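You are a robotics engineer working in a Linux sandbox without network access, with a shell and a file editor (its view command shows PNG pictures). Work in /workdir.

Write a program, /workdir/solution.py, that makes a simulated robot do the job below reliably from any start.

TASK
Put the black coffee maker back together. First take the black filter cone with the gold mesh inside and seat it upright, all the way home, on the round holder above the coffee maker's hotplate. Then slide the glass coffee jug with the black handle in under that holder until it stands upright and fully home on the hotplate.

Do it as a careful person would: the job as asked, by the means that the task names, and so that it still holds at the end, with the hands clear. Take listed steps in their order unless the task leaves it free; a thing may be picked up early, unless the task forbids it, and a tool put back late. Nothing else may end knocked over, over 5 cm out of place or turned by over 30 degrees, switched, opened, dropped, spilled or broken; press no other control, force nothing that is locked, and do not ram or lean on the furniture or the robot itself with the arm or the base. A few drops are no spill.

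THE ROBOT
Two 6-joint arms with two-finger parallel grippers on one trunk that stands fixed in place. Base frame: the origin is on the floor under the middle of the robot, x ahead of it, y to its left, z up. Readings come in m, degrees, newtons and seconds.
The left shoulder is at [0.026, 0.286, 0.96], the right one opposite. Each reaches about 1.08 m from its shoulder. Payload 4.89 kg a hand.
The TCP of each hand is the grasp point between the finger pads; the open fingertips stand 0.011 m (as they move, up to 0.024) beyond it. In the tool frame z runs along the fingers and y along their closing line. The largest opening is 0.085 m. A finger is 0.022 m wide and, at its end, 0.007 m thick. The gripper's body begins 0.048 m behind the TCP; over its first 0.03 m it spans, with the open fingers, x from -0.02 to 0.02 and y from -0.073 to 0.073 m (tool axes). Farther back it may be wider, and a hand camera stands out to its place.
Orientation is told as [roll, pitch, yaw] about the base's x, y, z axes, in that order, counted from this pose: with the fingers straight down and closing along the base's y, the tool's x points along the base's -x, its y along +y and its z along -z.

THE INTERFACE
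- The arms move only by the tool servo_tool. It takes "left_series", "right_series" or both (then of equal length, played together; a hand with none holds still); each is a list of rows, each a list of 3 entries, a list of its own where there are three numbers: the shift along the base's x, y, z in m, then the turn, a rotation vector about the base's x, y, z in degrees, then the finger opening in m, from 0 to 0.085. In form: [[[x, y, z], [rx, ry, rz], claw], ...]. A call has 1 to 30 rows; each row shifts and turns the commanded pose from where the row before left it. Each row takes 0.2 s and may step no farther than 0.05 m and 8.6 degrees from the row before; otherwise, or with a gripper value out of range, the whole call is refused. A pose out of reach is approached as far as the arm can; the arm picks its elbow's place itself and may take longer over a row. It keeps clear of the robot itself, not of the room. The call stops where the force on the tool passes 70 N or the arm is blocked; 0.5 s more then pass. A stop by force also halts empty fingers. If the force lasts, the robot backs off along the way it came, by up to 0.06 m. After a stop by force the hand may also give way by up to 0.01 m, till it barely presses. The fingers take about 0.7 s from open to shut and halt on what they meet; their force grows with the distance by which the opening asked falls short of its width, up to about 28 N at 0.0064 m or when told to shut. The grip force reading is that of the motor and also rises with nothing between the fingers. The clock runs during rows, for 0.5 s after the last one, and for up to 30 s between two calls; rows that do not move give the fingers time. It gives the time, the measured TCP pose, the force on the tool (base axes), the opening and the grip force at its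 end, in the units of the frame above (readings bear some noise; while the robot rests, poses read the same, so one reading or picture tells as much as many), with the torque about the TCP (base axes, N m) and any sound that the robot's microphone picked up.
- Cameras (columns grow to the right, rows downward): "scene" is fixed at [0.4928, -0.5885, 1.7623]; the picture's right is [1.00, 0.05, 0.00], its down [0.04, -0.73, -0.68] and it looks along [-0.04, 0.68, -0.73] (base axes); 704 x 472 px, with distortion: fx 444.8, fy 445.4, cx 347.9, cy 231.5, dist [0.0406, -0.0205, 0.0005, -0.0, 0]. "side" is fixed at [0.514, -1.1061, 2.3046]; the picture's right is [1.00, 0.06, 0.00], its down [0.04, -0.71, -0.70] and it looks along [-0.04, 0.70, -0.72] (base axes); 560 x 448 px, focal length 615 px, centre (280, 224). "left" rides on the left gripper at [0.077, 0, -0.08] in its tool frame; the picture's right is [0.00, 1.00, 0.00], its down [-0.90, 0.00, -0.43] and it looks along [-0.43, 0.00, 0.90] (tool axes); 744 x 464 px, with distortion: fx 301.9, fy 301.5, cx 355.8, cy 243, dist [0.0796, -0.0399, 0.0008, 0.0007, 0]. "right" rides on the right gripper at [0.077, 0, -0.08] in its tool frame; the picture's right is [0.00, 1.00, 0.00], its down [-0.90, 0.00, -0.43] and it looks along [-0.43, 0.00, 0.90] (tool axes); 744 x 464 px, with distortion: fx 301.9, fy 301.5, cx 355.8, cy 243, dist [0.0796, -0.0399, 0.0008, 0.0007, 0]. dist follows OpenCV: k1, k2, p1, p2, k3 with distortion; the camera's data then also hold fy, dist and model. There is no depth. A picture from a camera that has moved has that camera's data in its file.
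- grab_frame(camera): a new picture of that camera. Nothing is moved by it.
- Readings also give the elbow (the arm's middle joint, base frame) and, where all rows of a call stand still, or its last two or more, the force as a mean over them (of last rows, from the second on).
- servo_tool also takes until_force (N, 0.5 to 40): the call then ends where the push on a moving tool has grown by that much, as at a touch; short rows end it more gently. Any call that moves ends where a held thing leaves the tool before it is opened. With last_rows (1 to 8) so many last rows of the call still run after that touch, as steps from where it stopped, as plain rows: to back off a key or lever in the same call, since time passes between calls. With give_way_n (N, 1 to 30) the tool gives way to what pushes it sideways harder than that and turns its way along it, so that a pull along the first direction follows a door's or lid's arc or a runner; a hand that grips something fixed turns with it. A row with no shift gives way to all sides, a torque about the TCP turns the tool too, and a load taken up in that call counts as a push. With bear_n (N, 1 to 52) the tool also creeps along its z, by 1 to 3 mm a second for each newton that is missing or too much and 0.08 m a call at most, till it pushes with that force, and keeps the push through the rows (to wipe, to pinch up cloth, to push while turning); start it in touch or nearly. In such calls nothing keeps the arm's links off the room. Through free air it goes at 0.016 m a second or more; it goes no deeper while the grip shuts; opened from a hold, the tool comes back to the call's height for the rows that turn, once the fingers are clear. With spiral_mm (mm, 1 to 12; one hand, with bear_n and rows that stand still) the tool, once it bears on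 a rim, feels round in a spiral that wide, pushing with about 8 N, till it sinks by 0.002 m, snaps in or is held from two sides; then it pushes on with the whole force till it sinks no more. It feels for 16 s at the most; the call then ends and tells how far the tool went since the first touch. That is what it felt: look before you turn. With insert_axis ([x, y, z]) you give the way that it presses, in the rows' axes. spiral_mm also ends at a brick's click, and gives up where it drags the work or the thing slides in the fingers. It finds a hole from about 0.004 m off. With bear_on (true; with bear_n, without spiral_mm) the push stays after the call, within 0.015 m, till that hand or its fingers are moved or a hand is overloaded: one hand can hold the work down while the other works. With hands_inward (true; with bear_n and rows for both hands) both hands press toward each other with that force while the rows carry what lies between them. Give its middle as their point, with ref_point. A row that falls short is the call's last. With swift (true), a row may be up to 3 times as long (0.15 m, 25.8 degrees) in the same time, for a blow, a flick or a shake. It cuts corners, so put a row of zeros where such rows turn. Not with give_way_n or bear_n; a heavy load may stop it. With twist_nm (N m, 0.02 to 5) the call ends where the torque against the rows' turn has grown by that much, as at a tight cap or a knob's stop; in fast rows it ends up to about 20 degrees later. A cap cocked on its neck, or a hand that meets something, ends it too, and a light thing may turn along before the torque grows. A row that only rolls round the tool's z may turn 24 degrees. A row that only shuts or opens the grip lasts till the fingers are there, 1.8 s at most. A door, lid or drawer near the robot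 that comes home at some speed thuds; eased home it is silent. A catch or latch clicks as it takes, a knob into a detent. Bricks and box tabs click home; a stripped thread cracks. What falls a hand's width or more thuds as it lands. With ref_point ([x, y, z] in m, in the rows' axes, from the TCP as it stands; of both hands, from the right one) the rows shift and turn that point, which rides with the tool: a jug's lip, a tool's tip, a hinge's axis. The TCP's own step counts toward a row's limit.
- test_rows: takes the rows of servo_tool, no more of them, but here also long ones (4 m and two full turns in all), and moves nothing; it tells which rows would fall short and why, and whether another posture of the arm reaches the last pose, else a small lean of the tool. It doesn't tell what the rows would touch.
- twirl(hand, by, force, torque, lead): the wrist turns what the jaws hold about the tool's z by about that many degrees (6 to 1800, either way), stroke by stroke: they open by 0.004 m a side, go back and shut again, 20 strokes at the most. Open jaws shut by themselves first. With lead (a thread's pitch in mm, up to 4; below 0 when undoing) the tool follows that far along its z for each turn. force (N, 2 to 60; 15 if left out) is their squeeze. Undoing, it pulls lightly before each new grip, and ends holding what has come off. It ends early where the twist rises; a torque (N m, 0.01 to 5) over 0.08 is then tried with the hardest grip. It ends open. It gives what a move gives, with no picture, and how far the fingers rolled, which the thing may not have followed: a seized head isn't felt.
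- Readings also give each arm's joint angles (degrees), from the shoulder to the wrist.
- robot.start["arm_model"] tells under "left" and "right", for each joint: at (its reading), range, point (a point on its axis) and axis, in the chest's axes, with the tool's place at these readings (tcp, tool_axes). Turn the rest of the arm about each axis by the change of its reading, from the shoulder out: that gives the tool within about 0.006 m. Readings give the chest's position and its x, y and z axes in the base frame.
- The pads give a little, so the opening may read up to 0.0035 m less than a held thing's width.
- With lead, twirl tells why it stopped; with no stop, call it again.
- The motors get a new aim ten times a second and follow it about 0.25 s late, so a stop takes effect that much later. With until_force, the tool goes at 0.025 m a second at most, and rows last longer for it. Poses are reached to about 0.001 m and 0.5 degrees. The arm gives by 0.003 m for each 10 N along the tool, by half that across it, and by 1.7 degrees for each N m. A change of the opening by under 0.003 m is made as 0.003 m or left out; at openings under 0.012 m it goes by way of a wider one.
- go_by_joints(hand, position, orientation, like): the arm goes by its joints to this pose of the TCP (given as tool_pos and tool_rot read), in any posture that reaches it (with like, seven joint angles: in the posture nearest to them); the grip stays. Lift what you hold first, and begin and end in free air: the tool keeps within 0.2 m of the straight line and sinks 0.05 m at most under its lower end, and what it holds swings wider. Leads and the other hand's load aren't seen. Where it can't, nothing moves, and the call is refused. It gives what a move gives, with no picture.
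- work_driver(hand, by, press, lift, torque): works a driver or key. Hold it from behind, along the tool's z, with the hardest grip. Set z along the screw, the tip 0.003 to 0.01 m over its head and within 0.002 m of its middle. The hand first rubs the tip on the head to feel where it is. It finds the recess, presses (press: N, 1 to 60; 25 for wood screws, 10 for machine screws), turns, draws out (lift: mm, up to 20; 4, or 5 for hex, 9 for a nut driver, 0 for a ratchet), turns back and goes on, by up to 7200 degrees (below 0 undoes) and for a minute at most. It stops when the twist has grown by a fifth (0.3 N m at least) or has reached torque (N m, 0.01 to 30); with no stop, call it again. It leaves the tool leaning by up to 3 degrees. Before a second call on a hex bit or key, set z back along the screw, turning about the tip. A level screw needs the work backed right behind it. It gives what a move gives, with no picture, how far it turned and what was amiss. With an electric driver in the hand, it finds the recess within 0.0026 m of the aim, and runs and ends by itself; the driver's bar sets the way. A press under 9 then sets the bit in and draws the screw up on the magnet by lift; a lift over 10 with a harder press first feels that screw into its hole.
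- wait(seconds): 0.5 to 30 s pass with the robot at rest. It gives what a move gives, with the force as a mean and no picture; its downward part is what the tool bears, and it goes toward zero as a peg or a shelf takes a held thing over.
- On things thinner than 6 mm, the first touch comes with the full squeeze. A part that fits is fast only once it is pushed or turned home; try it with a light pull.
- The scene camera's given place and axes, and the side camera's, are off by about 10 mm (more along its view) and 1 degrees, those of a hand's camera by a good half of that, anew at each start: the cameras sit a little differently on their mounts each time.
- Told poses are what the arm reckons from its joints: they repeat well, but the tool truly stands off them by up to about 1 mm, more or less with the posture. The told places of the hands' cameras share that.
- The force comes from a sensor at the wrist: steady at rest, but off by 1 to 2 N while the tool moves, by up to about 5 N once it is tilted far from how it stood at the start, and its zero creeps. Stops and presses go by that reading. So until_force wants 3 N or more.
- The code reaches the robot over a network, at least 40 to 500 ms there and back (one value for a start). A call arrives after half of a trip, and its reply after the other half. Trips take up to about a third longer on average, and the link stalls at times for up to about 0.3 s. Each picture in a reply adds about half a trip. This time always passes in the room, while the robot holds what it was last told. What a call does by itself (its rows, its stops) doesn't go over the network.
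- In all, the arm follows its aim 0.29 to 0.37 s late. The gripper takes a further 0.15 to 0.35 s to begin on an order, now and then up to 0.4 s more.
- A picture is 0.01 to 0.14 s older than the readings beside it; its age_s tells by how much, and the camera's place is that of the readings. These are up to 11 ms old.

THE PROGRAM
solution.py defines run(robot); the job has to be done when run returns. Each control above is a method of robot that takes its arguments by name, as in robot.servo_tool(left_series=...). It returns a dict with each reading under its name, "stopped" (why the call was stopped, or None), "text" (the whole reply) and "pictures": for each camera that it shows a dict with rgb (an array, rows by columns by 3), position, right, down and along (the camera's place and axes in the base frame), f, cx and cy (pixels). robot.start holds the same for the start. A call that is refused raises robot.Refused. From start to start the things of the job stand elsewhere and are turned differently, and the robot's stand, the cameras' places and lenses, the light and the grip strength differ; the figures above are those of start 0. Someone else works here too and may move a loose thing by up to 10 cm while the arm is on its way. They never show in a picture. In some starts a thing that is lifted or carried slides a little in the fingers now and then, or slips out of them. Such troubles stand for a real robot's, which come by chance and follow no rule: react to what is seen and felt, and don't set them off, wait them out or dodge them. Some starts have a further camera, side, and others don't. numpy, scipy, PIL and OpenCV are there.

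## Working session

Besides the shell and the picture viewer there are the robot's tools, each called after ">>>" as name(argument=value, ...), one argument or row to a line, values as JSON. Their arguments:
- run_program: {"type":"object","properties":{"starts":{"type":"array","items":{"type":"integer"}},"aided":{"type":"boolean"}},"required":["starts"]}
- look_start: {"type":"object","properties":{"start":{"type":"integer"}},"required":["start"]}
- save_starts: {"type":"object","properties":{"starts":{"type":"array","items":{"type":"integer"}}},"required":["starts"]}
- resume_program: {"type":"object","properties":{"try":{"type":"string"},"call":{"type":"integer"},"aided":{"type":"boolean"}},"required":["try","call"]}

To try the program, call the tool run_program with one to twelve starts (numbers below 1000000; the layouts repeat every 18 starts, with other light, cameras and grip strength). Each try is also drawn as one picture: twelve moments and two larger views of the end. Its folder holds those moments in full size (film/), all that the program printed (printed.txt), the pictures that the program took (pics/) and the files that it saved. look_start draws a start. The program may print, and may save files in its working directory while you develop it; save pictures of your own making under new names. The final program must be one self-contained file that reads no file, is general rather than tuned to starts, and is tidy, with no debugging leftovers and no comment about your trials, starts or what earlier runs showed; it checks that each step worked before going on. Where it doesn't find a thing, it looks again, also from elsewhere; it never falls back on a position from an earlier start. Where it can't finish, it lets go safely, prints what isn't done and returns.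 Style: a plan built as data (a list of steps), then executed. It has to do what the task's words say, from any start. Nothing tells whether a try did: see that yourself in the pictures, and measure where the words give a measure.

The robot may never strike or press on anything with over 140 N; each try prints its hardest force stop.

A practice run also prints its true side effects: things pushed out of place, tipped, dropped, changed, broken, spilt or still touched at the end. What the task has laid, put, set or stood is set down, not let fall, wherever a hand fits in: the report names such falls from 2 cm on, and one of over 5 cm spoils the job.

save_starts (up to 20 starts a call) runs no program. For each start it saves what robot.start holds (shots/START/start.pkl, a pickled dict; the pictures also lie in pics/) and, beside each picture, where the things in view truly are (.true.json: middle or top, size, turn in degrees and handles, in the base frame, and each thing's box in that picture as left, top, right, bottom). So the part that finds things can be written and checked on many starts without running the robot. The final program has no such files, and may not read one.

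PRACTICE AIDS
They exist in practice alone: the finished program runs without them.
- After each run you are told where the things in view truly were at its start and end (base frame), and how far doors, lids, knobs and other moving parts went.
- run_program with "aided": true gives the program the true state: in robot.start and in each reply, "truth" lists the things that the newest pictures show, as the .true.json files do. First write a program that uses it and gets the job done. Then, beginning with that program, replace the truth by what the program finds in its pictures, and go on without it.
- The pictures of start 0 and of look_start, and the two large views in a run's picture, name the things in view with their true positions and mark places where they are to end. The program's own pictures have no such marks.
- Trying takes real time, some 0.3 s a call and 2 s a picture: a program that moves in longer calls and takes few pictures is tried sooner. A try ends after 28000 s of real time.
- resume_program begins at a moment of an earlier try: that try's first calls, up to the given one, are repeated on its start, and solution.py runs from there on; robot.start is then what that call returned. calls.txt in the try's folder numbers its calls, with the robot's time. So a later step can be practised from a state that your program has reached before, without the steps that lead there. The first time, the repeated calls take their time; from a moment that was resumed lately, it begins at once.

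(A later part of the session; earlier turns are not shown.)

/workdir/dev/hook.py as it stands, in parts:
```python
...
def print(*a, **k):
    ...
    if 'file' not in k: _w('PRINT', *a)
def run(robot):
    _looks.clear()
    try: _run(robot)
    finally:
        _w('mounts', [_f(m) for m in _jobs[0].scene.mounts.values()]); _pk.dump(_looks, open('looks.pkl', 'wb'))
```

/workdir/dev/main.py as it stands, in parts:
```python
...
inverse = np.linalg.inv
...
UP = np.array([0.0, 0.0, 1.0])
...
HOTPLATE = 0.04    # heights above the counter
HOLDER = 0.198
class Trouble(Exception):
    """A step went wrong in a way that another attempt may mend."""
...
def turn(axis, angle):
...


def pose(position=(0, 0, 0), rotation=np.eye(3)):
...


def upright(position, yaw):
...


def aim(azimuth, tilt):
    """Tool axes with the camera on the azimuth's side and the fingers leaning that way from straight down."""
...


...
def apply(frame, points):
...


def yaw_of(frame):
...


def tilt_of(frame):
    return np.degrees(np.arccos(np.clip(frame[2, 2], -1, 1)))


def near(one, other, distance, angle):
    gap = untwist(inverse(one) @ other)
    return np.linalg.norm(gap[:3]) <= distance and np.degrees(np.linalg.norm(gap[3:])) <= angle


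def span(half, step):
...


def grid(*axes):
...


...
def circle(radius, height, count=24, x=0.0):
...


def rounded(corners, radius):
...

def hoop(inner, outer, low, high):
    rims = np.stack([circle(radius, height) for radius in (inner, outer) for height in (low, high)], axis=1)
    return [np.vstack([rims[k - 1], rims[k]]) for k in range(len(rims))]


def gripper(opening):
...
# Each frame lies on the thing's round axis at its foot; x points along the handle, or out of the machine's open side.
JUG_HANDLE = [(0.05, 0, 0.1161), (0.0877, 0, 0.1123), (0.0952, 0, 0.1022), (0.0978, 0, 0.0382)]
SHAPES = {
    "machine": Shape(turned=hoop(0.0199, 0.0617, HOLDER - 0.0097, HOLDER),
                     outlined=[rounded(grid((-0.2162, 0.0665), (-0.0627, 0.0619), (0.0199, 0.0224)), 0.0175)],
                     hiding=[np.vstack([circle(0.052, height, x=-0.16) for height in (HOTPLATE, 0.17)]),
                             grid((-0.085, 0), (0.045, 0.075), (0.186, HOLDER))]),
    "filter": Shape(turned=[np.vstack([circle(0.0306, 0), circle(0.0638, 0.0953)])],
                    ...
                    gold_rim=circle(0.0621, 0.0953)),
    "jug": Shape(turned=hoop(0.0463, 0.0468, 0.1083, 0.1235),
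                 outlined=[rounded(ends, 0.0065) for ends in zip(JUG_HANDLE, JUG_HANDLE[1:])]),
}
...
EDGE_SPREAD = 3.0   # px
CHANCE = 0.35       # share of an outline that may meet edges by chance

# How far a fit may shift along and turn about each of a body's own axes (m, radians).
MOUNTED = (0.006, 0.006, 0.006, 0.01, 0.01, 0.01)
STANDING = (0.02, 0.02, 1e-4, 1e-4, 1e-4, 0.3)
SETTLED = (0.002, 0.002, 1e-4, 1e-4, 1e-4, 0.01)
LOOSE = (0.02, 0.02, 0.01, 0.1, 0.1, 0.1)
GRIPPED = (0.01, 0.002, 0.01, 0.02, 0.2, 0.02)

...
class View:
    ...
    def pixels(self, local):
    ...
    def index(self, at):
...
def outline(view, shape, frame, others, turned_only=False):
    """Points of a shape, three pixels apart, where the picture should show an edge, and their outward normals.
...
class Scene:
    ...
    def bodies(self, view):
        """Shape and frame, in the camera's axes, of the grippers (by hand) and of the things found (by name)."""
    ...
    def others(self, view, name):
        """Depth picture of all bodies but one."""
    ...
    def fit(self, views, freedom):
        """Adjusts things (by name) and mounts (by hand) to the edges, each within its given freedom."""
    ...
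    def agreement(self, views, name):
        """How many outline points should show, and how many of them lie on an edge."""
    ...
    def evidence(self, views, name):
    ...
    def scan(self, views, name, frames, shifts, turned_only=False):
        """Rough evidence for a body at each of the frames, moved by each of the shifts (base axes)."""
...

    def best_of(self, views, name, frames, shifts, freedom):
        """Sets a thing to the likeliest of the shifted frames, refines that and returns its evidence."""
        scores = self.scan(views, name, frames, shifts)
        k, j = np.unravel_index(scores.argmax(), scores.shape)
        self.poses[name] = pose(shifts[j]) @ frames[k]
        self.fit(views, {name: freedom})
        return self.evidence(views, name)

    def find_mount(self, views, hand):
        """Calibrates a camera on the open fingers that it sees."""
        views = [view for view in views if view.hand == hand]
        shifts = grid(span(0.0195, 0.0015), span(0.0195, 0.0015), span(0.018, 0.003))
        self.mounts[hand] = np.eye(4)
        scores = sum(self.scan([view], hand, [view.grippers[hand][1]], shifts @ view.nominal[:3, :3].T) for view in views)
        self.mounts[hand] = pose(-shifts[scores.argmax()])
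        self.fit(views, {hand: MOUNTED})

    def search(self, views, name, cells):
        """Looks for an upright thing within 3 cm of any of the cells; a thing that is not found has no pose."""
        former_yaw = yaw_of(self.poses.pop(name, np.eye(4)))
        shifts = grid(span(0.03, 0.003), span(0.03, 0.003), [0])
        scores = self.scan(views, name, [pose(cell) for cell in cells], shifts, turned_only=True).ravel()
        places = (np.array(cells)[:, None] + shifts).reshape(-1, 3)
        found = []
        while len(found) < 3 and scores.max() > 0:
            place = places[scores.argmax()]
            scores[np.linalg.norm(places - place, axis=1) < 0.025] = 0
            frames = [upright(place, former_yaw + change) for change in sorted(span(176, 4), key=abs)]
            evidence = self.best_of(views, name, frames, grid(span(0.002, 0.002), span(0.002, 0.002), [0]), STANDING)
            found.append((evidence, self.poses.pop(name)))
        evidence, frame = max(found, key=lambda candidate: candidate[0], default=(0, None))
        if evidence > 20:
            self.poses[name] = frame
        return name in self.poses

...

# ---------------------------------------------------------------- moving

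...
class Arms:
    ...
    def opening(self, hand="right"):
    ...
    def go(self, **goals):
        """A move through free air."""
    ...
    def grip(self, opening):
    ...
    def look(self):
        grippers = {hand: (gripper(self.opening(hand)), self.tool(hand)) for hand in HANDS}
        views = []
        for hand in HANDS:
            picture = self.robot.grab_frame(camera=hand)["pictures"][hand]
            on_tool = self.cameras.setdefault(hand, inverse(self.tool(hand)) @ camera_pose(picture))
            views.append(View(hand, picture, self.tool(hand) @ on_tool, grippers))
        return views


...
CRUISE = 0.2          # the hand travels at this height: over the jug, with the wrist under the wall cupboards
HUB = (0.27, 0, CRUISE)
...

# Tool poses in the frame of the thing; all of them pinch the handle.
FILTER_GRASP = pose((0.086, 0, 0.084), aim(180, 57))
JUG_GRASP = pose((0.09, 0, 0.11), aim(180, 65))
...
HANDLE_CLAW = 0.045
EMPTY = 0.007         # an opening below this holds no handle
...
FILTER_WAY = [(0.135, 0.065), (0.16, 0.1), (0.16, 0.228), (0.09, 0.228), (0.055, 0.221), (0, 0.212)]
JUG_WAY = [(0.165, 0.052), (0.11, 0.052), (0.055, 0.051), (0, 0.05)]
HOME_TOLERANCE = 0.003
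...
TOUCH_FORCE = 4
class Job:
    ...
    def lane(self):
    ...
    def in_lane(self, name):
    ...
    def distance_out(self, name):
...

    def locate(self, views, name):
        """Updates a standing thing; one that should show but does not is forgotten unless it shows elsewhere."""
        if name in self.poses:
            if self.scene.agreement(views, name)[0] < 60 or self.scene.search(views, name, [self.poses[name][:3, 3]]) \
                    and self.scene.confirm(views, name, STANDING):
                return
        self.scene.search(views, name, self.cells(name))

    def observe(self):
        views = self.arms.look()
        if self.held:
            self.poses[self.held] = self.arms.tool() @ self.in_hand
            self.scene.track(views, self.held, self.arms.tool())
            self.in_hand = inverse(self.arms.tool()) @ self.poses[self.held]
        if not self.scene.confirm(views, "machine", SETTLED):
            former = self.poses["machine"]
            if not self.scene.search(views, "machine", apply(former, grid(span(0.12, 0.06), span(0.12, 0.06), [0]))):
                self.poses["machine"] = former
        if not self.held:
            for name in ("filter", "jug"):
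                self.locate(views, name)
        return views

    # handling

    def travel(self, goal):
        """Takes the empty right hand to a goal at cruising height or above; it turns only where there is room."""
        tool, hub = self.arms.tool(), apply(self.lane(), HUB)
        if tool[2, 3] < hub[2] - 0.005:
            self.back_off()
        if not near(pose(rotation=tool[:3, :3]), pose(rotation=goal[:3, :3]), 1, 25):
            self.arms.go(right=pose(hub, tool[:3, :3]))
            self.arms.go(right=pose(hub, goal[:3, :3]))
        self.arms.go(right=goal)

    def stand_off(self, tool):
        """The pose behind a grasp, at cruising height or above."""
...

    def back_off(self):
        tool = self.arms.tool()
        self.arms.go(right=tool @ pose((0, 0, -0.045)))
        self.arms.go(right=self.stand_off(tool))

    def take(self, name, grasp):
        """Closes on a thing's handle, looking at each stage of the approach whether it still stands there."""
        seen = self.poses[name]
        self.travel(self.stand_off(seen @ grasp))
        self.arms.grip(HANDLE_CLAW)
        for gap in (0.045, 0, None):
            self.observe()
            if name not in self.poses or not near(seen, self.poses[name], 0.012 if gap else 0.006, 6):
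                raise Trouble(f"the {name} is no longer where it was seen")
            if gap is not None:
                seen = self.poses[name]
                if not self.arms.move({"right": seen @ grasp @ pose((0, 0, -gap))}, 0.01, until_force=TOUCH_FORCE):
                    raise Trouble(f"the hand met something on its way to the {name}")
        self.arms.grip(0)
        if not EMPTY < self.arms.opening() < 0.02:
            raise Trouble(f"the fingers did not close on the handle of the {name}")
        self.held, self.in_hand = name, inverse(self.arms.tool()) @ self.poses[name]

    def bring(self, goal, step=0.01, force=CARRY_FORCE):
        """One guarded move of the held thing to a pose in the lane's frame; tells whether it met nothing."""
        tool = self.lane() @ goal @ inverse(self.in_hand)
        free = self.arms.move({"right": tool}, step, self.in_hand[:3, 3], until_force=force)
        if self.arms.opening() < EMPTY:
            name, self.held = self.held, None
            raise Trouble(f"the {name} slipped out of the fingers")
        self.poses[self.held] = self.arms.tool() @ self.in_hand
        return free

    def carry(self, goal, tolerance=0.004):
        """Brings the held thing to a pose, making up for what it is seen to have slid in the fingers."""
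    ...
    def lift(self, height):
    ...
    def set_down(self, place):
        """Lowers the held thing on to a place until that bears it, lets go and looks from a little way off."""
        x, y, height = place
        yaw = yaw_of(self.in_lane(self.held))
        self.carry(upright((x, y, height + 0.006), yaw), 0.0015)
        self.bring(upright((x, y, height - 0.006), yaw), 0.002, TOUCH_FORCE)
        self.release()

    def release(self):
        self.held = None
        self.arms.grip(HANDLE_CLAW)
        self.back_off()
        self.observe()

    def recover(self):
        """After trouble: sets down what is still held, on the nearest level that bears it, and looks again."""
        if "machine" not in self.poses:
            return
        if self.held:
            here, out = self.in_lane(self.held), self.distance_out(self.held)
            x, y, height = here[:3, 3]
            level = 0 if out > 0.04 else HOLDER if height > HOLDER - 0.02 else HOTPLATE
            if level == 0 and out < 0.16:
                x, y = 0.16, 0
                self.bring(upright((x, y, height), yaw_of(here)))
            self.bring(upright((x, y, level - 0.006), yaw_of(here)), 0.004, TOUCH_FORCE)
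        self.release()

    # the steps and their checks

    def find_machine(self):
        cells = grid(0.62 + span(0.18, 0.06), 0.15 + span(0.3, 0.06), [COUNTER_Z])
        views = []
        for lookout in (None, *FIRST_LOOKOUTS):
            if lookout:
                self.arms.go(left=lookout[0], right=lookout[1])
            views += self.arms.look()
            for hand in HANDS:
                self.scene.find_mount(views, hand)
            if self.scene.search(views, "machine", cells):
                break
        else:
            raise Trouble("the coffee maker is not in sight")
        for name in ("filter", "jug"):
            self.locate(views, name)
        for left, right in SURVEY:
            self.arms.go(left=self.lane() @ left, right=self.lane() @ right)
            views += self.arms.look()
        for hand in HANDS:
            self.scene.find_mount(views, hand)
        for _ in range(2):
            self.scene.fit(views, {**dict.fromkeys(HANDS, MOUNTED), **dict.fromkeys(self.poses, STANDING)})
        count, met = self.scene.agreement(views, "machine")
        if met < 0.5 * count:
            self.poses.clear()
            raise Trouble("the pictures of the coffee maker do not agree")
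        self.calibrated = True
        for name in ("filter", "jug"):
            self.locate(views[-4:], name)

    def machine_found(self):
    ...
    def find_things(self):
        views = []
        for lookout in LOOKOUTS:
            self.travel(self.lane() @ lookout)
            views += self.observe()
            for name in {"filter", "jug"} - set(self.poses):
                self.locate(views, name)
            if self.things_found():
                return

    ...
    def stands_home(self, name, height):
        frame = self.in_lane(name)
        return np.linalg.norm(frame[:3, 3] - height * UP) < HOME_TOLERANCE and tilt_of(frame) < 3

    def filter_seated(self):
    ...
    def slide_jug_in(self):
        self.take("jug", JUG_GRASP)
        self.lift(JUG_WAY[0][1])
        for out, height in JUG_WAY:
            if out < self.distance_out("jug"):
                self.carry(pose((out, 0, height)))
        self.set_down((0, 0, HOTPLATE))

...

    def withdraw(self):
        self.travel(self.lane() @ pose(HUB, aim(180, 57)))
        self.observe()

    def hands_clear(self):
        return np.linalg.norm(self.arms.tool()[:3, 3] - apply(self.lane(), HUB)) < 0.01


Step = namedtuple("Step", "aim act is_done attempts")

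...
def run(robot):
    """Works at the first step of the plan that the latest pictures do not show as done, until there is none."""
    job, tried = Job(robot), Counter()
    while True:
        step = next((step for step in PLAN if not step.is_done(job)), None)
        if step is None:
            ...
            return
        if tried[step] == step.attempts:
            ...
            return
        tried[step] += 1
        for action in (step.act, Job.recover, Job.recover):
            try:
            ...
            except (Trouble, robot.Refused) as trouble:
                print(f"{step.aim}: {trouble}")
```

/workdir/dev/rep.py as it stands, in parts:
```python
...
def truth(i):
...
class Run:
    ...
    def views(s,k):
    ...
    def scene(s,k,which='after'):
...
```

View /tmp/a.png

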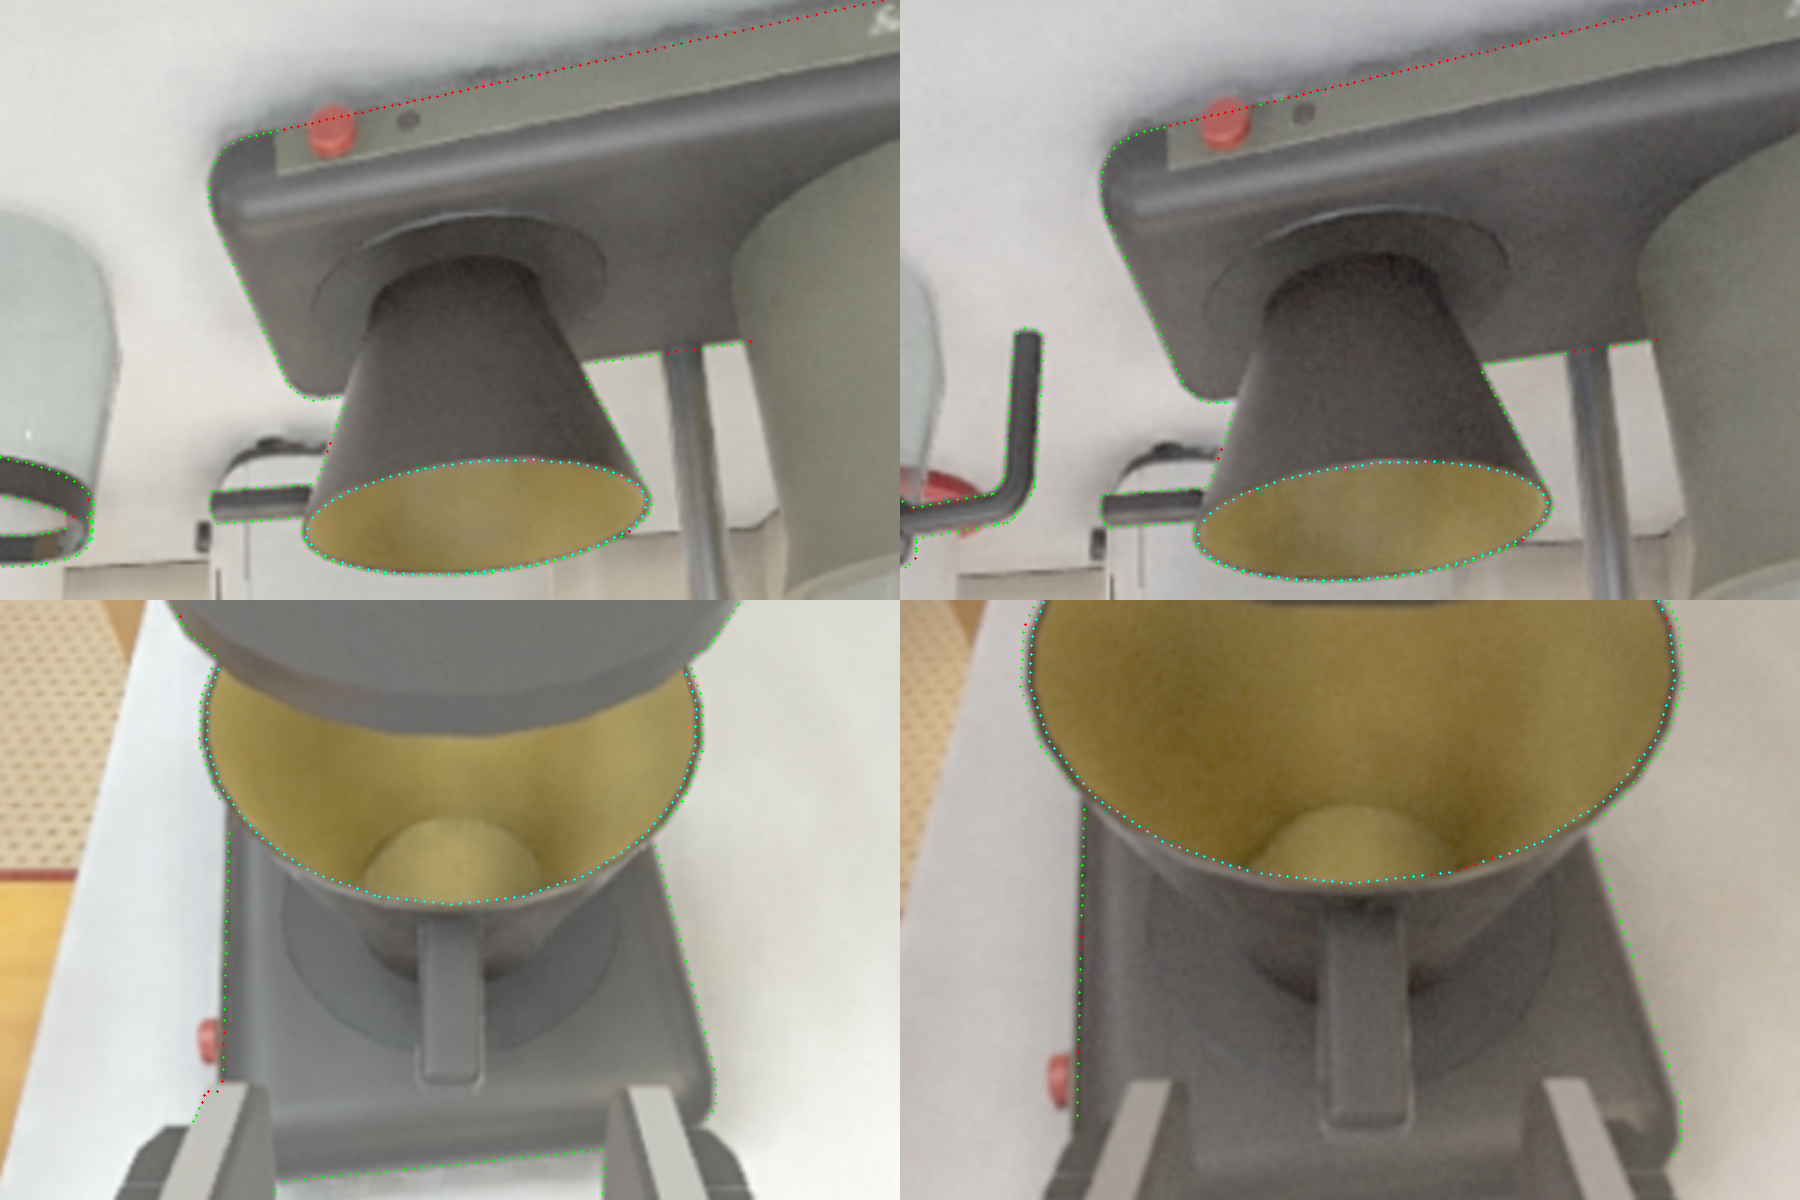

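```bash
cd /workdir/dev && cp main.py main_v1.py && python - <<'E'
s=open('main.py').read()
def rep(a,b):
    global s
    assert s.count(a)==1,(s.count(a),a)
    s=s.replace(a,b)
rep('''def hoop(inner, outer, low, high):
    rims = np.stack([circle(radius, height) for radius in (inner, outer) for height in (low, high)], axis=1)
''','''def hoop(*section):
    """The convex pieces of a ring whose section has these corners, each as (radius, height)."""
    rims = np.stack([circle(radius, height) for radius, height in section], axis=1)
''')
rep('''JUG_HANDLE = [(0.05, 0, 0.1161), (0.0877, 0, 0.1123),''','''JUG_HANDLE = [(0.05, 0, 0.1158), (0.0871, 0, 0.1123),''')
rep('''hoop(0.0199, 0.0617, HOLDER - 0.0097, HOLDER),''','''hoop(*grid((0.0199, 0.0617), (HOLDER - 0.0097, HOLDER))),''')
rep('''                             grid((-0.085, 0), (0.045, 0.075), (0.186, HOLDER))]),''','''                             grid((-0.085, 0), (0.045, 0.075), (0.186, HOLDER)),
                             grid((-0.22, 0.06), (-0.078, -0.07), (-0.01, 0.01))]),''')
rep('''hoop(0.0463, 0.0468, 0.1083, 0.1235),''','''hoop((0.0475, 0.1083), (0.048, 0.1083), (0.0453, 0.1235), (0.0458, 0.1235)),''')
rep('''rounded(ends, 0.0065)''','''rounded(ends, 0.0066)''')
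rep('''STANDING = (0.02, 0.02, 1e-4, 1e-4, 1e-4, 0.3)
SETTLED = (0.002, 0.002, 1e-4, 1e-4, 1e-4, 0.01)
LOOSE = (0.02, 0.02, 0.01, 0.1, 0.1, 0.1)
''','''STANDING = (0.02, 0.02, 1e-6, 1e-6, 1e-6, 0.1)
SETTLED = (0.002, 0.002, 1e-6, 1e-6, 1e-6, 0.01)
''')
open('main.py','w').write(s)
E
cat > t3.py <<'E'
from rep import *
import sys
for r in ('006_start1','006_start4','006_start10'):
    R=Run(r);print(r);T=truth(int(r[9:]))
    for k,l in enumerate(R.L):
        if k<4 or l['held'] or 'after' not in l: continue
        v=R.views(k);o=''
        for n in ('machine','filter','jug'):
            sc=R.scene(k);sc.poses['machine']=T['machine']
            for m in ('filter','jug'):
                p=sc.poses[m];z=min((.9,.94,1.098),key=lambda z:abs(z-p[2,3]));y=yaw_of(p)
                if m=='filter' and abs(y+92)>4: y=-92
                sc.poses[m]=upright((*p[:2,3],z),y)
            f=sc.poses[n];sc.fit(v,{n:SETTLED});c,m=sc.agreement(v,n);e=sc.evidence(v,n);g=sc.poses[n];cr=sc.agreement(v[1:],n)[0]
            ok=sc.search(v,n,[f[:3,3]])
            o+=' | %s %3d(%3d) %.2f d%.1f'%(n[0],c,cr,m/max(c,1),1e3*np.linalg.norm((g-f)[:3,3]))+(' gain %4.0f yaw %4.0f'%(sc.evidence(v,n)-e,yaw_of(inverse(g)@sc.poses[n])) if ok else ' none')
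        print('%2d'%k,o)
E
python t3.py
```

```text
006_start1
 4  | m 243( 60) 0.89 d1.2 gain    3 yaw   -0 | f 270( 87) 0.90 d0.0 gain    0 yaw   -0 | j 577(383) 0.92 d1.3 gain    4 yaw   -0
 5  | m 232( 50) 0.89 d1.3 gain    1 yaw   -0 | f 243( 58) 0.89 d0.1 gain    0 yaw   -0 | j 604(415) 0.67 d1.2 gain   -0 yaw    0
 6  | m 218( 34) 0.86 d1.5 gain    4 yaw   -0 | f 185(  0) 0.94 d0.1 gain    0 yaw   -0 | j 647(507) 0.76 d1.1 gain    1 yaw    0
12  | m 180(  0) 0.88 d1.3 gain    4 yaw   -1 | f 185(  0) 0.94 d0.1 gain   -1 yaw   -1 | j 592(407) 0.79 d1.2 gain   -0 yaw    0
13  | m 356(168) 0.81 d1.1 gain    1 yaw   -0 | f 306(122) 0.90 d0.1 gain   -0 yaw   -0 | j 193(  0) 0.79 d0.2 gain   -1 yaw   -0
14  | m 380(196) 0.71 d1.2 gain   -1 yaw   -0 | f 376(192) 0.79 d0.1 gain   -0 yaw   -0 | j 191(  0) 0.79 d0.2 gain   -0 yaw   -0
15  | m 404(219) 0.65 d1.3 gain    4 yaw   -0 | f 413(254) 0.72 d0.1 gain   -0 yaw  123 | j 193(  0) 0.78 d0.4 gain   -2 yaw   -0
16  | m 357(170) 0.80 d1.1 gain   -1 yaw   -0 | f 308(123) 0.90 d0.2 gain    1 yaw   -1 | j 185(  0) 0.79 d0.3 gain   -1 yaw   -0
17  | m 355(169) 0.80 d1.1 gain   -1 yaw   -0 | f 308(124) 0.89 d0.2 gain    0 yaw   -1 | j 190(  0) 0.79 d0.2 gain    2 yaw   -0
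18  | m 381(197) 0.70 d1.2 gain    2 yaw   -0 | f 376(192) 0.80 d0.2 gain   -0 yaw   -1 | j 191(  0) 0.79 d0.2 gain   -1 yaw   -0
19  | m 402(215) 0.66 d1.2 gain    2 yaw   -0 | f 419(259) 0.69 d0.2 gain    2 yaw  122 | j 193(  0) 0.77 d0.3 gain   -0 yaw   -0
28  | m 317(118) 0.91 d1.2 gain   -2 yaw   -0 | f 382(278) 0.69 d1.0 gain  -11 yaw  -10 | j 190(  0) 0.78 d0.3 gain   -3 yaw   -0
29  | m 284( 84) 0.88 d1.2 gain    2 yaw   -0 | f 104(  0) 0.84 d1.3 gain    3 yaw    0 | j 479(301) 0.75 d0.2 gain   -1 yaw   -0
30  | m 287( 88) 0.86 d1.3 gain    3 yaw   -0 | f 104(  0) 0.85 d1.3 gain    3 yaw   -2 | j 565(391) 0.79 d0.4 gain    0 yaw   -0
31  | m 292( 90) 0.86 d1.2 gain   -1 yaw   -0 | f 105(  0) 0.85 d1.2 gain    3 yaw    1 | j 631(487) 0.78 d0.4 gain    1 yaw   -0
38  | m 372(189) 0.80 d1.0 gain    0 yaw   -0 | f 143( 39) 0.79 d0.4 gain    2 yaw    6 | j 202( 21) 0.91 d0.6 gain    1 yaw    0
39  | m 381(200) 0.82 d1.3 gain    2 yaw   -0 | f 104(  0) 0.85 d1.1 gain    4 yaw    0 | j 224( 40) 0.87 d0.2 gain    1 yaw   -0
40  | m 296(116) 0.90 d1.3 gain   -0 yaw   -0 | f 379(276) 0.67 d0.8 gain   -8 yaw   -8 | j 190(  5) 0.93 d0.8 gain    0 yaw    1
41  | m 284(105) 0.90 d1.0 gain    1 yaw   -0 | f 432(329) 0.61 d0.8 gain   -5 yaw   -2 | j 191(  9) 0.93 d0.8 gain    2 yaw    1
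42  | m 259( 79) 0.88 d0.7 gain    1 yaw   -0 | f 524(446) 0.45 d0.7 gain   -3 yaw  -25 | j 202( 20) 0.91 d0.6 gain    2 yaw    1
43  | m 292(111) 0.90 d1.0 gain   -2 yaw   -0 | f 380(276) 0.69 d1.1 gain    0 yaw    0 | j 191(  5) 0.94 d0.7 gain   -1 yaw   -0
44  | m 378(195) 0.83 d1.3 gain   -1 yaw   -0 | f 104(  0) 0.85 d1.3 gain    4 yaw    1 | j 220( 38) 0.88 d0.2 gain    1 yaw    0
45  | m 295(115) 0.90 d1.2 gain    1 yaw   -0 | f 378(275) 0.66 d0.3 gain   -7 yaw   -8 | j 189(  5) 0.94 d0.7 gain    0 yaw   -0
46  | m 299(121) 0.91 d1.1 gain    1 yaw   -0 | f 301(197) 0.74 d0.4 gain  -11 yaw  -13 | j 182(  0) 0.96 d0.7 gain    0 yaw    1
47  | m 373(194) 0.82 d1.5 gain   -2 yaw   -0 | f 105(  0) 0.88 d0.5 gain    0 yaw    1 | j 220( 38) 0.88 d0.1 gain   -0 yaw    0
006_start4
 4  | m 191(  0) 0.89 d1.0 gain   -3 yaw   -0 | f 178(  0) 0.94 d0.0 gain   -0 yaw   -0 | j 590(415) 0.91 d1.1 gain    3 yaw    0
 5  | m 190(  0) 0.89 d0.9 gain   -3 yaw   -0 | f 178(  0) 0.94 d0.0 gain    0 yaw   -0 | j 675(491) 0.76 d0.8 gain    0 yaw   -0
 6  | m 192(  0) 0.89 d0.9 gain   -1 yaw   -0 | f 178(  0) 0.94 d0.0 gain    0 yaw   -0 | j 553(363) 0.62 d0.7 gain   -8 yaw    0
 7  | m 192(  0) 0.89 d0.9 gain   -3 yaw   -0 | f 178(  0) 0.95 d0.0 gain    0 yaw   -0 | j 605(420) 0.89 d1.2 gain    1 yaw    0
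 8  | m 191(  0) 0.89 d0.9 gain   -2 yaw   -0 | f 178(  0) 0.94 d0.0 gain    0 yaw   -0 | j 659(475) 0.69 d1.1 gain   -1 yaw    0
 9  | m 191(  0) 0.89 d1.0 gain   -3 yaw   -0 | f 178(  0) 0.94 d0.0 gain    0 yaw   -0 | j 755(602) 0.73 d1.0 gain    1 yaw   -0
15  | m 192(  0) 0.89 d0.9 gain   -3 yaw   -0 | f 178(  0) 0.95 d0.1 gain    0 yaw   -0 | j 606(425) 0.78 d1.2 gain   -1 yaw   -0
16  | m 366(175) 0.84 d0.4 gain   -2 yaw    0 | f 303(124) 0.93 d0.0 gain   -1 yaw   -0 | j 176(  0) 0.74 d0.6 gain    1 yaw   -1
17  | m 393(201) 0.70 d0.6 gain   -1 yaw   -0 | f 367(188) 0.87 d0.1 gain    1 yaw   -1 | j 177(  0) 0.73 d0.5 gain    3 yaw   -1
18  | m 435(242) 0.71 d0.4 gain   -2 yaw   -0 | f 412(257) 0.82 d0.1 gain    1 yaw    0 | j 177(  0) 0.74 d0.6 gain    3 yaw   -0
27  | m 332(127) 0.91 d0.5 gain   -1 yaw    0 | f 376(279) 0.84 d0.6 gain  -10 yaw  -10 | j 177(  0) 0.74 d0.6 gain   -2 yaw   -1
28  | m 290( 84) 0.86 d0.7 gain    1 yaw   -0 | f  98(  0) 0.93 d0.5 gain    0 yaw    3 | j 491(307) 0.81 d0.2 gain    1 yaw   -0
29  | m 296( 91) 0.86 d1.0 gain   -1 yaw   -0 | f  98(  0) 0.93 d0.5 gain   -1 yaw    3 | j 572(395) 0.84 d0.2 gain   -1 yaw   -0
30  | m 303( 96) 0.87 d0.9 gain   -0 yaw   -0 | f  98(  0) 0.93 d0.5 gain    0 yaw    4 | j 648(493) 0.82 d0.3 gain   -2 yaw   -0
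37  | m 376(191) 0.85 d0.4 gain    1 yaw    0 | f 142( 44) 0.85 d0.3 gain  -10 yaw  -13 | j 194( 16) 0.93 d0.3 gain    1 yaw    0
38  | m 388(203) 0.87 d0.7 gain   -0 yaw    0 | f  98(  0) 0.93 d0.2 gain   -1 yaw    1 | j 218( 37) 0.88 d0.2 gain   -0 yaw   -0
006_start10
 4  | m 208( 27) 0.90 d0.7 gain    1 yaw   -0 | f 229( 50) 0.92 d0.1 gain   -0 yaw   -0 | j 464(243) 0.95 d0.1 gain   -1 yaw    0
 5  | m 203( 20) 0.87 d0.7 gain    1 yaw   -0 | f 192( 13) 0.91 d0.1 gain    0 yaw   -0 | j 470(268) 0.95 d0.4 gain    1 yaw    0
 6  | m 195( 12) 0.87 d0.7 gain   -1 yaw   -0 | f 178(  0) 0.92 d0.1 gain    2 yaw   -0 | j 351(212) 0.94 d0.2 gain   -0 yaw    0
14  | m 218( 33) 0.80 d0.5 gain    1 yaw    0 | f 180(  0) 0.92 d0.1 gain    1 yaw   -0 | j 411(244) 0.83 d0.5 gain   -3 yaw   -0
15  | m 344(159) 0.87 d0.7 gain   -1 yaw   -0 | f 297(118) 0.92 d0.0 gain    0 yaw   -0 | j 157(  0) 0.73 d0.7 gain    6 yaw   -1
16  | m 366(183) 0.77 d0.9 gain   -0 yaw   -0 | f 359(181) 0.89 d0.0 gain   -1 yaw   -0 | j 158(  0) 0.73 d0.7 gain    7 yaw   -1
17  | m 422(238) 0.71 d0.2 gain    0 yaw   -0 | f 393(236) 0.82 d0.1 gain    2 yaw   -1 | j 158(  0) 0.72 d0.6 gain    8 yaw   -2
18  | m 342(161) 0.86 d0.5 gain   -2 yaw   -0 | f 298(120) 0.91 d0.1 gain   -0 yaw    0 | j 156(  0) 0.72 d0.5 gain   10 yaw   -1
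19  | m 348(165) 0.87 d0.5 gain   -0 yaw   -0 | f 296(118) 0.92 d0.1 gain    1 yaw   -1 | j 157(  0) 0.72 d0.6 gain    6 yaw   -2
20  | m 364(186) 0.77 d0.8 gain   -0 yaw   -0 | f 359(180) 0.90 d0.1 gain   -0 yaw   -0 | j 158(  0) 0.73 d0.6 gain    6 yaw   -1
21  | m 422(237) 0.72 d0.5 gain    1 yaw   -0 | f 395(239) 0.80 d0.1 gain    1 yaw   -4 | j 158(  0) 0.68 d0.5 gain    8 yaw   -1
22  | m 343(159) 0.87 d0.4 gain    0 yaw   -0 | f 297(119) 0.92 d0.1 gain    0 yaw   -0 | j 159(  0) 0.72 d0.6 gain    6 yaw   -1
23  | m 348(162) 0.87 d0.5 gain   -1 yaw   -0 | f 297(118) 0.93 d0.1 gain   -0 yaw   -1 | j 156(  0) 0.72 d0.6 gain    8 yaw   -1
24  | m 360(184) 0.72 d0.8 gain    1 yaw   -0 | f 360(181) 0.90 d0.1 gain   -0 yaw   -1 | j 155(  0) 0.73 d0.6 gain    8 yaw   -1
25  | m 416(232) 0.71 d0.5 gain   -1 yaw   -0 | f 387(232) 0.84 d0.1 gain   -1 yaw  122 | j 158(  0) 0.72 d0.6 gain    8 yaw   -2
34  | m 309(110) 0.91 d0.7 gain   -0 yaw    0 | f 363(265) 0.87 d0.6 gain    0 yaw    0 | j 156(  0) 0.72 d0.6 gain    7 yaw   -1
35  | m 279( 83) 0.90 d0.9 gain   -0 yaw   -0 | f  98(  0) 0.96 d0.8 gain    1 yaw    0 | j 454(288) 0.83 d0.3 gain   -0 yaw   -0
36  | m 285( 87) 0.87 d0.6 gain    1 yaw   -0 | f  99(  0) 0.96 d0.8 gain    0 yaw   -0 | j 539(376) 0.86 d0.2 gain    3 yaw   -0
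37  | m 287( 89) 0.88 d0.7 gain   -0 yaw   -0 | f  99(  0) 0.97 d0.1 gain    0 yaw    0 | j 601(463) 0.85 d0.2 gain   -1 yaw   -0
44  | m 359(181) 0.84 d0.5 gain   -1 yaw    0 | f 138( 39) 0.89 d0.2 gain  -12 yaw   20 | j 207( 22) 0.93 d0.1 gain   -2 yaw    0
45  | m 370(190) 0.88 d0.8 gain   -1 yaw    0 | f  99(  0) 0.97 d0.1 gain   -0 yaw    0 | j 222( 38) 0.90 d0.4 gain   -0 yaw    0
```

```bash
cd /workdir/dev && python - <<'E'
s=open('main.py').read()
def rep(a,b):
    global s
    assert s.count(a)==1,(s.count(a),a)
    s=s.replace(a,b)
def between(a,b,new):
    global s
    i=s.index(a);j=s.index(b,i);s=s[:i]+new+s[j:]
rep('''CHANCE = 0.35       # share of an outline that may meet edges by chance
''','''CHANCE = 0.35       # share of an outline that may meet edges by chance
CLEAR = 15          # outline points by which one pose must beat another to be believed
''')
between('    def best_of(','    def find_mount(','''    def best_of(self, views, name, frames, shifts, freedom, doubts=0):
        """Sets a thing to the likeliest of the shifted frames, refines that and returns its evidence."""
        scores = self.scan(views, name, frames, shifts) - np.reshape(doubts, (-1, 1))
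        k, j = np.unravel_index(scores.argmax(), scores.shape)
        self.poses[name] = pose(shifts[j]) @ frames[k]
        self.fit(views, {name: freedom})
        return self.evidence(views, name)

''')
between('    def search(','# ---------------------------------------------------------------- moving','''    def search(self, views, name, cells, to_beat=CLEAR):
        """Looks for an upright thing within 3 cm of any of the cells; a thing that is not found has no pose.

        A handle that does not show is taken to point as before.
        """
        former_yaw, changes = yaw_of(self.poses.pop(name, np.eye(4))), span(180, 4)
        shifts = grid(span(0.03, 0.003), span(0.03, 0.003), [0])
        scores = self.scan(views, name, [pose(cell) for cell in cells], shifts, turned_only=True).ravel()
        places = (np.array(cells)[:, None] + shifts).reshape(-1, 3)
        found = []
        while len(found) < 3 and scores.max() > 0:
            place = places[scores.argmax()]
            scores[np.linalg.norm(places - place, axis=1) < 0.025] = 0
            frames = [upright(place, former_yaw + change) for change in changes]
            nudges, doubts = grid(span(0.002, 0.002), span(0.002, 0.002), [0]), np.minimum(abs(changes) / 2, CLEAR / 2)
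            found.append((self.best_of(views, name, frames, nudges, STANDING, doubts), self.poses.pop(name)))
        evidence, frame = max(found, key=lambda candidate: candidate[0], default=(0, None))
        if evidence > to_beat:
            self.poses[name] = frame
        return name in self.poses

    def follow(self, views, name, cells):
        """Updates a standing thing, seeking it among the cells if it has gone; one that is not found has no pose."""
        kept = self.poses[name]
        if self.agreement(views, name)[0] < 60:
            return
        self.fit(views, {name: SETTLED})
        count, met = self.agreement(views, name)
        if self.agreement([view for view in views if view.hand == "right"], name)[0] >= 60:
            kept = self.poses[name]
        cells = [kept[:3, 3], *(cells if met < 0.6 * count else [])]
        if not self.search(views, name, cells, max(met - CHANCE * count, 0) + CLEAR) and met > CHANCE * count:
            self.poses[name] = kept

    def track(self, views, name, tool):
        """Follows a held thing, which can have turned and shifted between the pads."""
        expected = self.poses[name]
        self.fit(views, {name: GRIPPED})
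        refined, to_beat = self.poses[name], self.evidence(views, name)
        frames = [tool @ pose(rotation=turn("y", angle)) @ inverse(tool) @ expected for angle in span(24, 2)]
        shifts = grid(span(0.016, 0.002), [0], span(0.016, 0.002)) @ tool[:3, :3].T
        if self.best_of(views, name, frames, shifts, GRIPPED) < max(to_beat, 0) + CLEAR / 2:
            self.poses[name] = refined if to_beat > 0 else expected


''')
rep('''JUG_WAY = [(0.165, 0.052), (0.11, 0.052),''','''JUG_WAY = [(0.175, 0.025), (0.165, 0.052), (0.11, 0.052),''')
between('    def locate(','    # handling','''    def locate(self, views):
        for name in ("filter", "jug"):
            update = self.scene.follow if name in self.poses else self.scene.search
            update(views, name, self.cells(name))

    def observe(self):
        views, machine = self.arms.look(), self.poses["machine"]
        if self.held:
            self.poses[self.held] = self.arms.tool() @ self.in_hand
            self.scene.track(views, self.held, self.arms.tool())
            self.in_hand = inverse(self.arms.tool()) @ self.poses[self.held]
        self.scene.follow(views, "machine", apply(machine, grid(span(0.12, 0.06), span(0.12, 0.06), [0])))
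        self.poses.setdefault("machine", machine)
        if not self.held:
            self.locate(views)
        return views

''')
rep('''        tool, hub = self.arms.tool(), apply(self.lane(), HUB)
        if tool[2, 3] < hub[2] - 0.005:
            self.back_off()
''','''        self.back_off()
        tool, hub = self.arms.tool(), apply(self.lane(), HUB)
''')
between('    def back_off(','    def take(','''    def back_off(self):
        """Draws the hand back along its fingers if it is down among the things or close to the machine."""
        tool = self.arms.tool()
        x, y, height = apply(inverse(self.lane()), tool[:3, 3])
        if height < CRUISE - 0.005 or np.hypot(x, y) < 0.14:
            self.arms.go(right=tool @ pose((0, 0, -0.045)))
            self.arms.go(right=self.stand_off(tool))

''')
between('    def release(','    # the steps and their checks','''    def release(self):
        self.held = None
        self.arms.grip(HANDLE_CLAW)
        self.back_off()
        self.observe()

    def unload(self):
        """Lowers what is still held on to the nearest level that bears it."""
        if not self.held:
            return
        here, out = self.in_lane(self.held), self.distance_out(self.held)
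        x, y, height = here[:3, 3]
        level = 0 if out > 0.04 else HOLDER if height > HOLDER - 0.02 else HOTPLATE
        if level == 0 and out < 0.175:
            x, y = 0.175, 0
            self.bring(upright((x, y, height), yaw_of(here)))
        self.bring(upright((x, y, level - 0.006), yaw_of(here)), 0.004, TOUCH_FORCE)

''')
rep('''        for name in ("filter", "jug"):
            self.locate(views, name)
        for left''','''        self.locate(views)
        for left''')
rep('''        if met < 0.5 * count:
            self.poses.clear()
            raise Trouble("the pictures of the coffee maker do not agree")
        self.calibrated = True
        for name in ("filter", "jug"):
            self.locate(views[-4:], name)
''','''        if met < 0.5 * count:
            raise Trouble("the pictures of the coffee maker do not agree")
        self.calibrated = True
        for name in ("filter", "jug"):
            self.scene.search(views[-4:], name, self.cells(name))
''')
rep('''        views = []
        for lookout in (None,''','''        views = []
        self.poses.clear()
        for lookout in (None,''')
rep('''            for name in {"filter", "jug"} - set(self.poses):
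                self.locate(views, name)
''','''            for name in ("filter", "jug"):
                if name not in self.poses:
                    self.scene.search(views, name, self.cells(name))
''')
between('''        self.take("jug", JUG_GRASP)''','''        self.set_down((0, 0, HOTPLATE))''','''        self.take("jug", JUG_GRASP)
        way = [(out, height) for out, height in JUG_WAY if out < self.distance_out("jug")]
        self.lift(way[0][1])
        for out, height in way:
            self.carry(pose((out, 0, height)))
''')
between('    def withdraw(','Step = namedtuple','''    def withdraw(self):
        self.travel(self.lane() @ LAST_LOOK)
        self.observe()

    def hands_clear(self):
        return near(self.arms.tool(), self.lane() @ LAST_LOOK, 0.01, 5)


''')
rep('''
# Tool poses in the frame''','''LAST_LOOK = pose((0.25, 0, 0.26), aim(180, 72))

# Tool poses in the frame''')
between('''        for action in (step.act''','''                print(f"{step.aim}: {trouble}")''','''        if not attempt(robot, job, step.act) and job.calibrated:
            attempt(robot, job, Job.unload)
            attempt(robot, job, Job.release)
''')
rep('''                print(f"{step.aim}: {trouble}")\n''','')
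rep('''def run(robot):''','''def attempt(robot, job, action):
    try:
        action(job)
        return True
    except (Trouble, robot.Refused) as trouble:
        print(f"Trouble: {trouble}")
        return False


def run(robot):''')
open('main.py','w').write(s)
E
tail -32 main.py; cat > mk.sh <<'E'
cd /workdir && cat dev/main.py dev/hook.py > solution.py && python -c "import solution" && rm -f log.txt && python -m pyflakes dev/main.py 2>/dev/null; true
E
sh mk.sh; python - <<'E'
import sys;sys.path.insert(0,'/workdir/dev')
from rep import *
# where filter/jug project from LAST_LOOK
R=Run('006_start4');v=R.views(38)[1];sc=R.scene(38);lane=sc.poses['machine']@upright((0,0,0),-9)
on=inverse(v.grippers['right'][1])@v.nominal
for P in (LAST_LOOK,pose((0.25,0,.24),aim(180,78)),pose((0.27,0,.26),aim(180,78))):
    v.nominal=lane@P@on;v.grippers['right']=(gripper(.045),lane@P)
    for n in ('filter','jug'):
        sh,fr=sc.bodies(v)[n];p,_,g=outline(v,sh,fr,sc.others(v,n));at=v.pixels(apply(fr,sh.points));print(n,len(p),g.sum(),at.min(0),at.max(0))
E
```

```text
    Step("find the filter and the jug", Job.find_things, Job.things_found, 4),
    Step("stand the jug out of the way, handle outward", Job.make_way, Job.way_made, 8),
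    Step("seat the filter on its holder", Job.seat_filter, Job.filter_seated, 8),
    Step("slide the jug home on the hotplate", Job.slide_jug_in, Job.jug_home, 8),
    Step("draw the hand clear", Job.withdraw, Job.hands_clear, 4),
]


def attempt(robot, job, action):
    try:
        action(job)
        return True
    except (Trouble, robot.Refused) as trouble:
        print(f"Trouble: {trouble}")
        return False


def run(robot):
    """Works at the first step of the plan that the latest pictures do not show as done, until there is none."""
    job, tried = Job(robot), Counter()
    while True:
        step = next((step for step in PLAN if not step.is_done(job)), None)
        if step is None:
            print("Done: the filter is seated on its holder and the jug stands home on the hotplate.")
            return
        if tried[step] == step.attempts:
            print("Not done:", "; ".join(rest.aim for rest in PLAN[PLAN.index(step):]))
            return
        tried[step] += 1
        if not attempt(robot, job, step.act) and job.calibrated:
            attempt(robot, job, Job.unload)
            attempt(robot, job, Job.release)
filter 203 107 [277.5188  35.3088] [431.1944 170.5827]
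jug 14 0 [311.5592 162.8141] [394.4544 306.2429]
filter 199 101 [279.4083  49.6176] [429.2871 176.0846]
jug 23 0 [310.9786 174.4321] [394.7992 317.7711]
filter 179 93 [286.9243  68.3415] [422.1012 185.0734]
jug 17 0 [314.2048 181.7711] [391.9579 314.9789]
```

```bash
cd /workdir/dev && cat > ed.py <<'E'
s=open('/workdir/dev/main.py').read()
def rep(a,b):
    global s
    assert s.count(a)==1,(s.count(a),a)
    s=s.replace(a,b)
def between(a,b,new):
    global s
    assert s.count(a)==1,(s.count(a),a)
    i=s.index(a);j=s.index(b,i);s=s[:i]+new+s[j:]
def save(): open('/workdir/dev/main.py','w').write(s)
E
python - <<'E'
from ed import *
rep('''        if self.agreement([view for view in views if view.hand == "right"], name)[0] >= 60:
''','''        if count > 130:
''')
rep('''        """Updates a standing thing, seeking it among the cells if it has gone; one that is not found has no pose."""
''','''        """Updates a standing thing, seeking it among the cells if it has gone; one that is not found has no pose.

        A glimpse of a thing tells whether it is still there, but is too little to refine its pose by.
        """
''')
rep('''LAST_LOOK = pose((0.25, 0, 0.26), aim(180, 72))''','''LAST_LOOK = pose((0.25, 0, 0.27), aim(180, 69))''')
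rep('''        if self.arms.opening() < EMPTY:
            name, self.held = self.held, None
            raise Trouble(f"the {name} slipped out of the fingers")
        self.poses[self.held] = self.arms.tool() @ self.in_hand
''','''        self.poses[self.held] = self.arms.tool() @ self.in_hand
        if self.arms.opening() < EMPTY:
            raise Trouble(f"the {self.held} slipped out of the fingers")
''')
rep('''        self.bring(upright((x, y, height - 0.006), yaw), 0.002, TOUCH_FORCE)
        self.release()
''','''        if self.bring(upright((x, y, height - 0.006), yaw), 0.002, TOUCH_FORCE):
            raise Trouble(f"the {self.held} was not felt to touch down")
        self.release()
''')
between('    def release(','    # the steps and their checks','''    def level_below(self, name):
        """The height of what a thing would come to stand on."""
        x, y, height = apply(inverse(self.poses["machine"]), self.poses[name][:3, 3])
        if np.hypot(x, y) < 0.06 and height > HOLDER - 0.02:
            return HOLDER
        return HOTPLATE if max(x, abs(y)) < 0.08 else 0

    def release(self):
        if self.held:
            here = self.in_lane(self.held)
            self.poses[self.held] = self.lane() @ upright((*here[:2, 3], self.level_below(self.held)), yaw_of(here))
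        self.held = None
        self.arms.grip(HANDLE_CLAW)
        self.back_off()
        self.observe()

    def unload(self):
        """Lowers what is still held until it is borne, clear of the machine's edges."""
        if not self.held or self.arms.opening() < EMPTY:
            return
        here = self.in_lane(self.held)
        x, y, height = here[:3, 3]
        if 0.03 < self.distance_out(self.held) < JUG_WAY[0][0]:
            x, y = JUG_WAY[0][0], 0
            self.bring(upright((x, y, height), yaw_of(here)))
        self.bring(upright((x, y, self.level_below(self.held) - 0.015), yaw_of(here)), 0.004, TOUCH_FORCE)

''')
rep('''        frame = self.in_lane(name)
        return np.linalg.norm(frame[:3, 3] - height * UP) < HOME_TOLERANCE and tilt_of(frame) < 3
''','''        return np.linalg.norm(self.in_lane(name)[:3, 3] - height * UP) < HOME_TOLERANCE
''')
between('def tilt_of','def near(','')
save()
E
sh mk.sh
```

```text
(no output)
```

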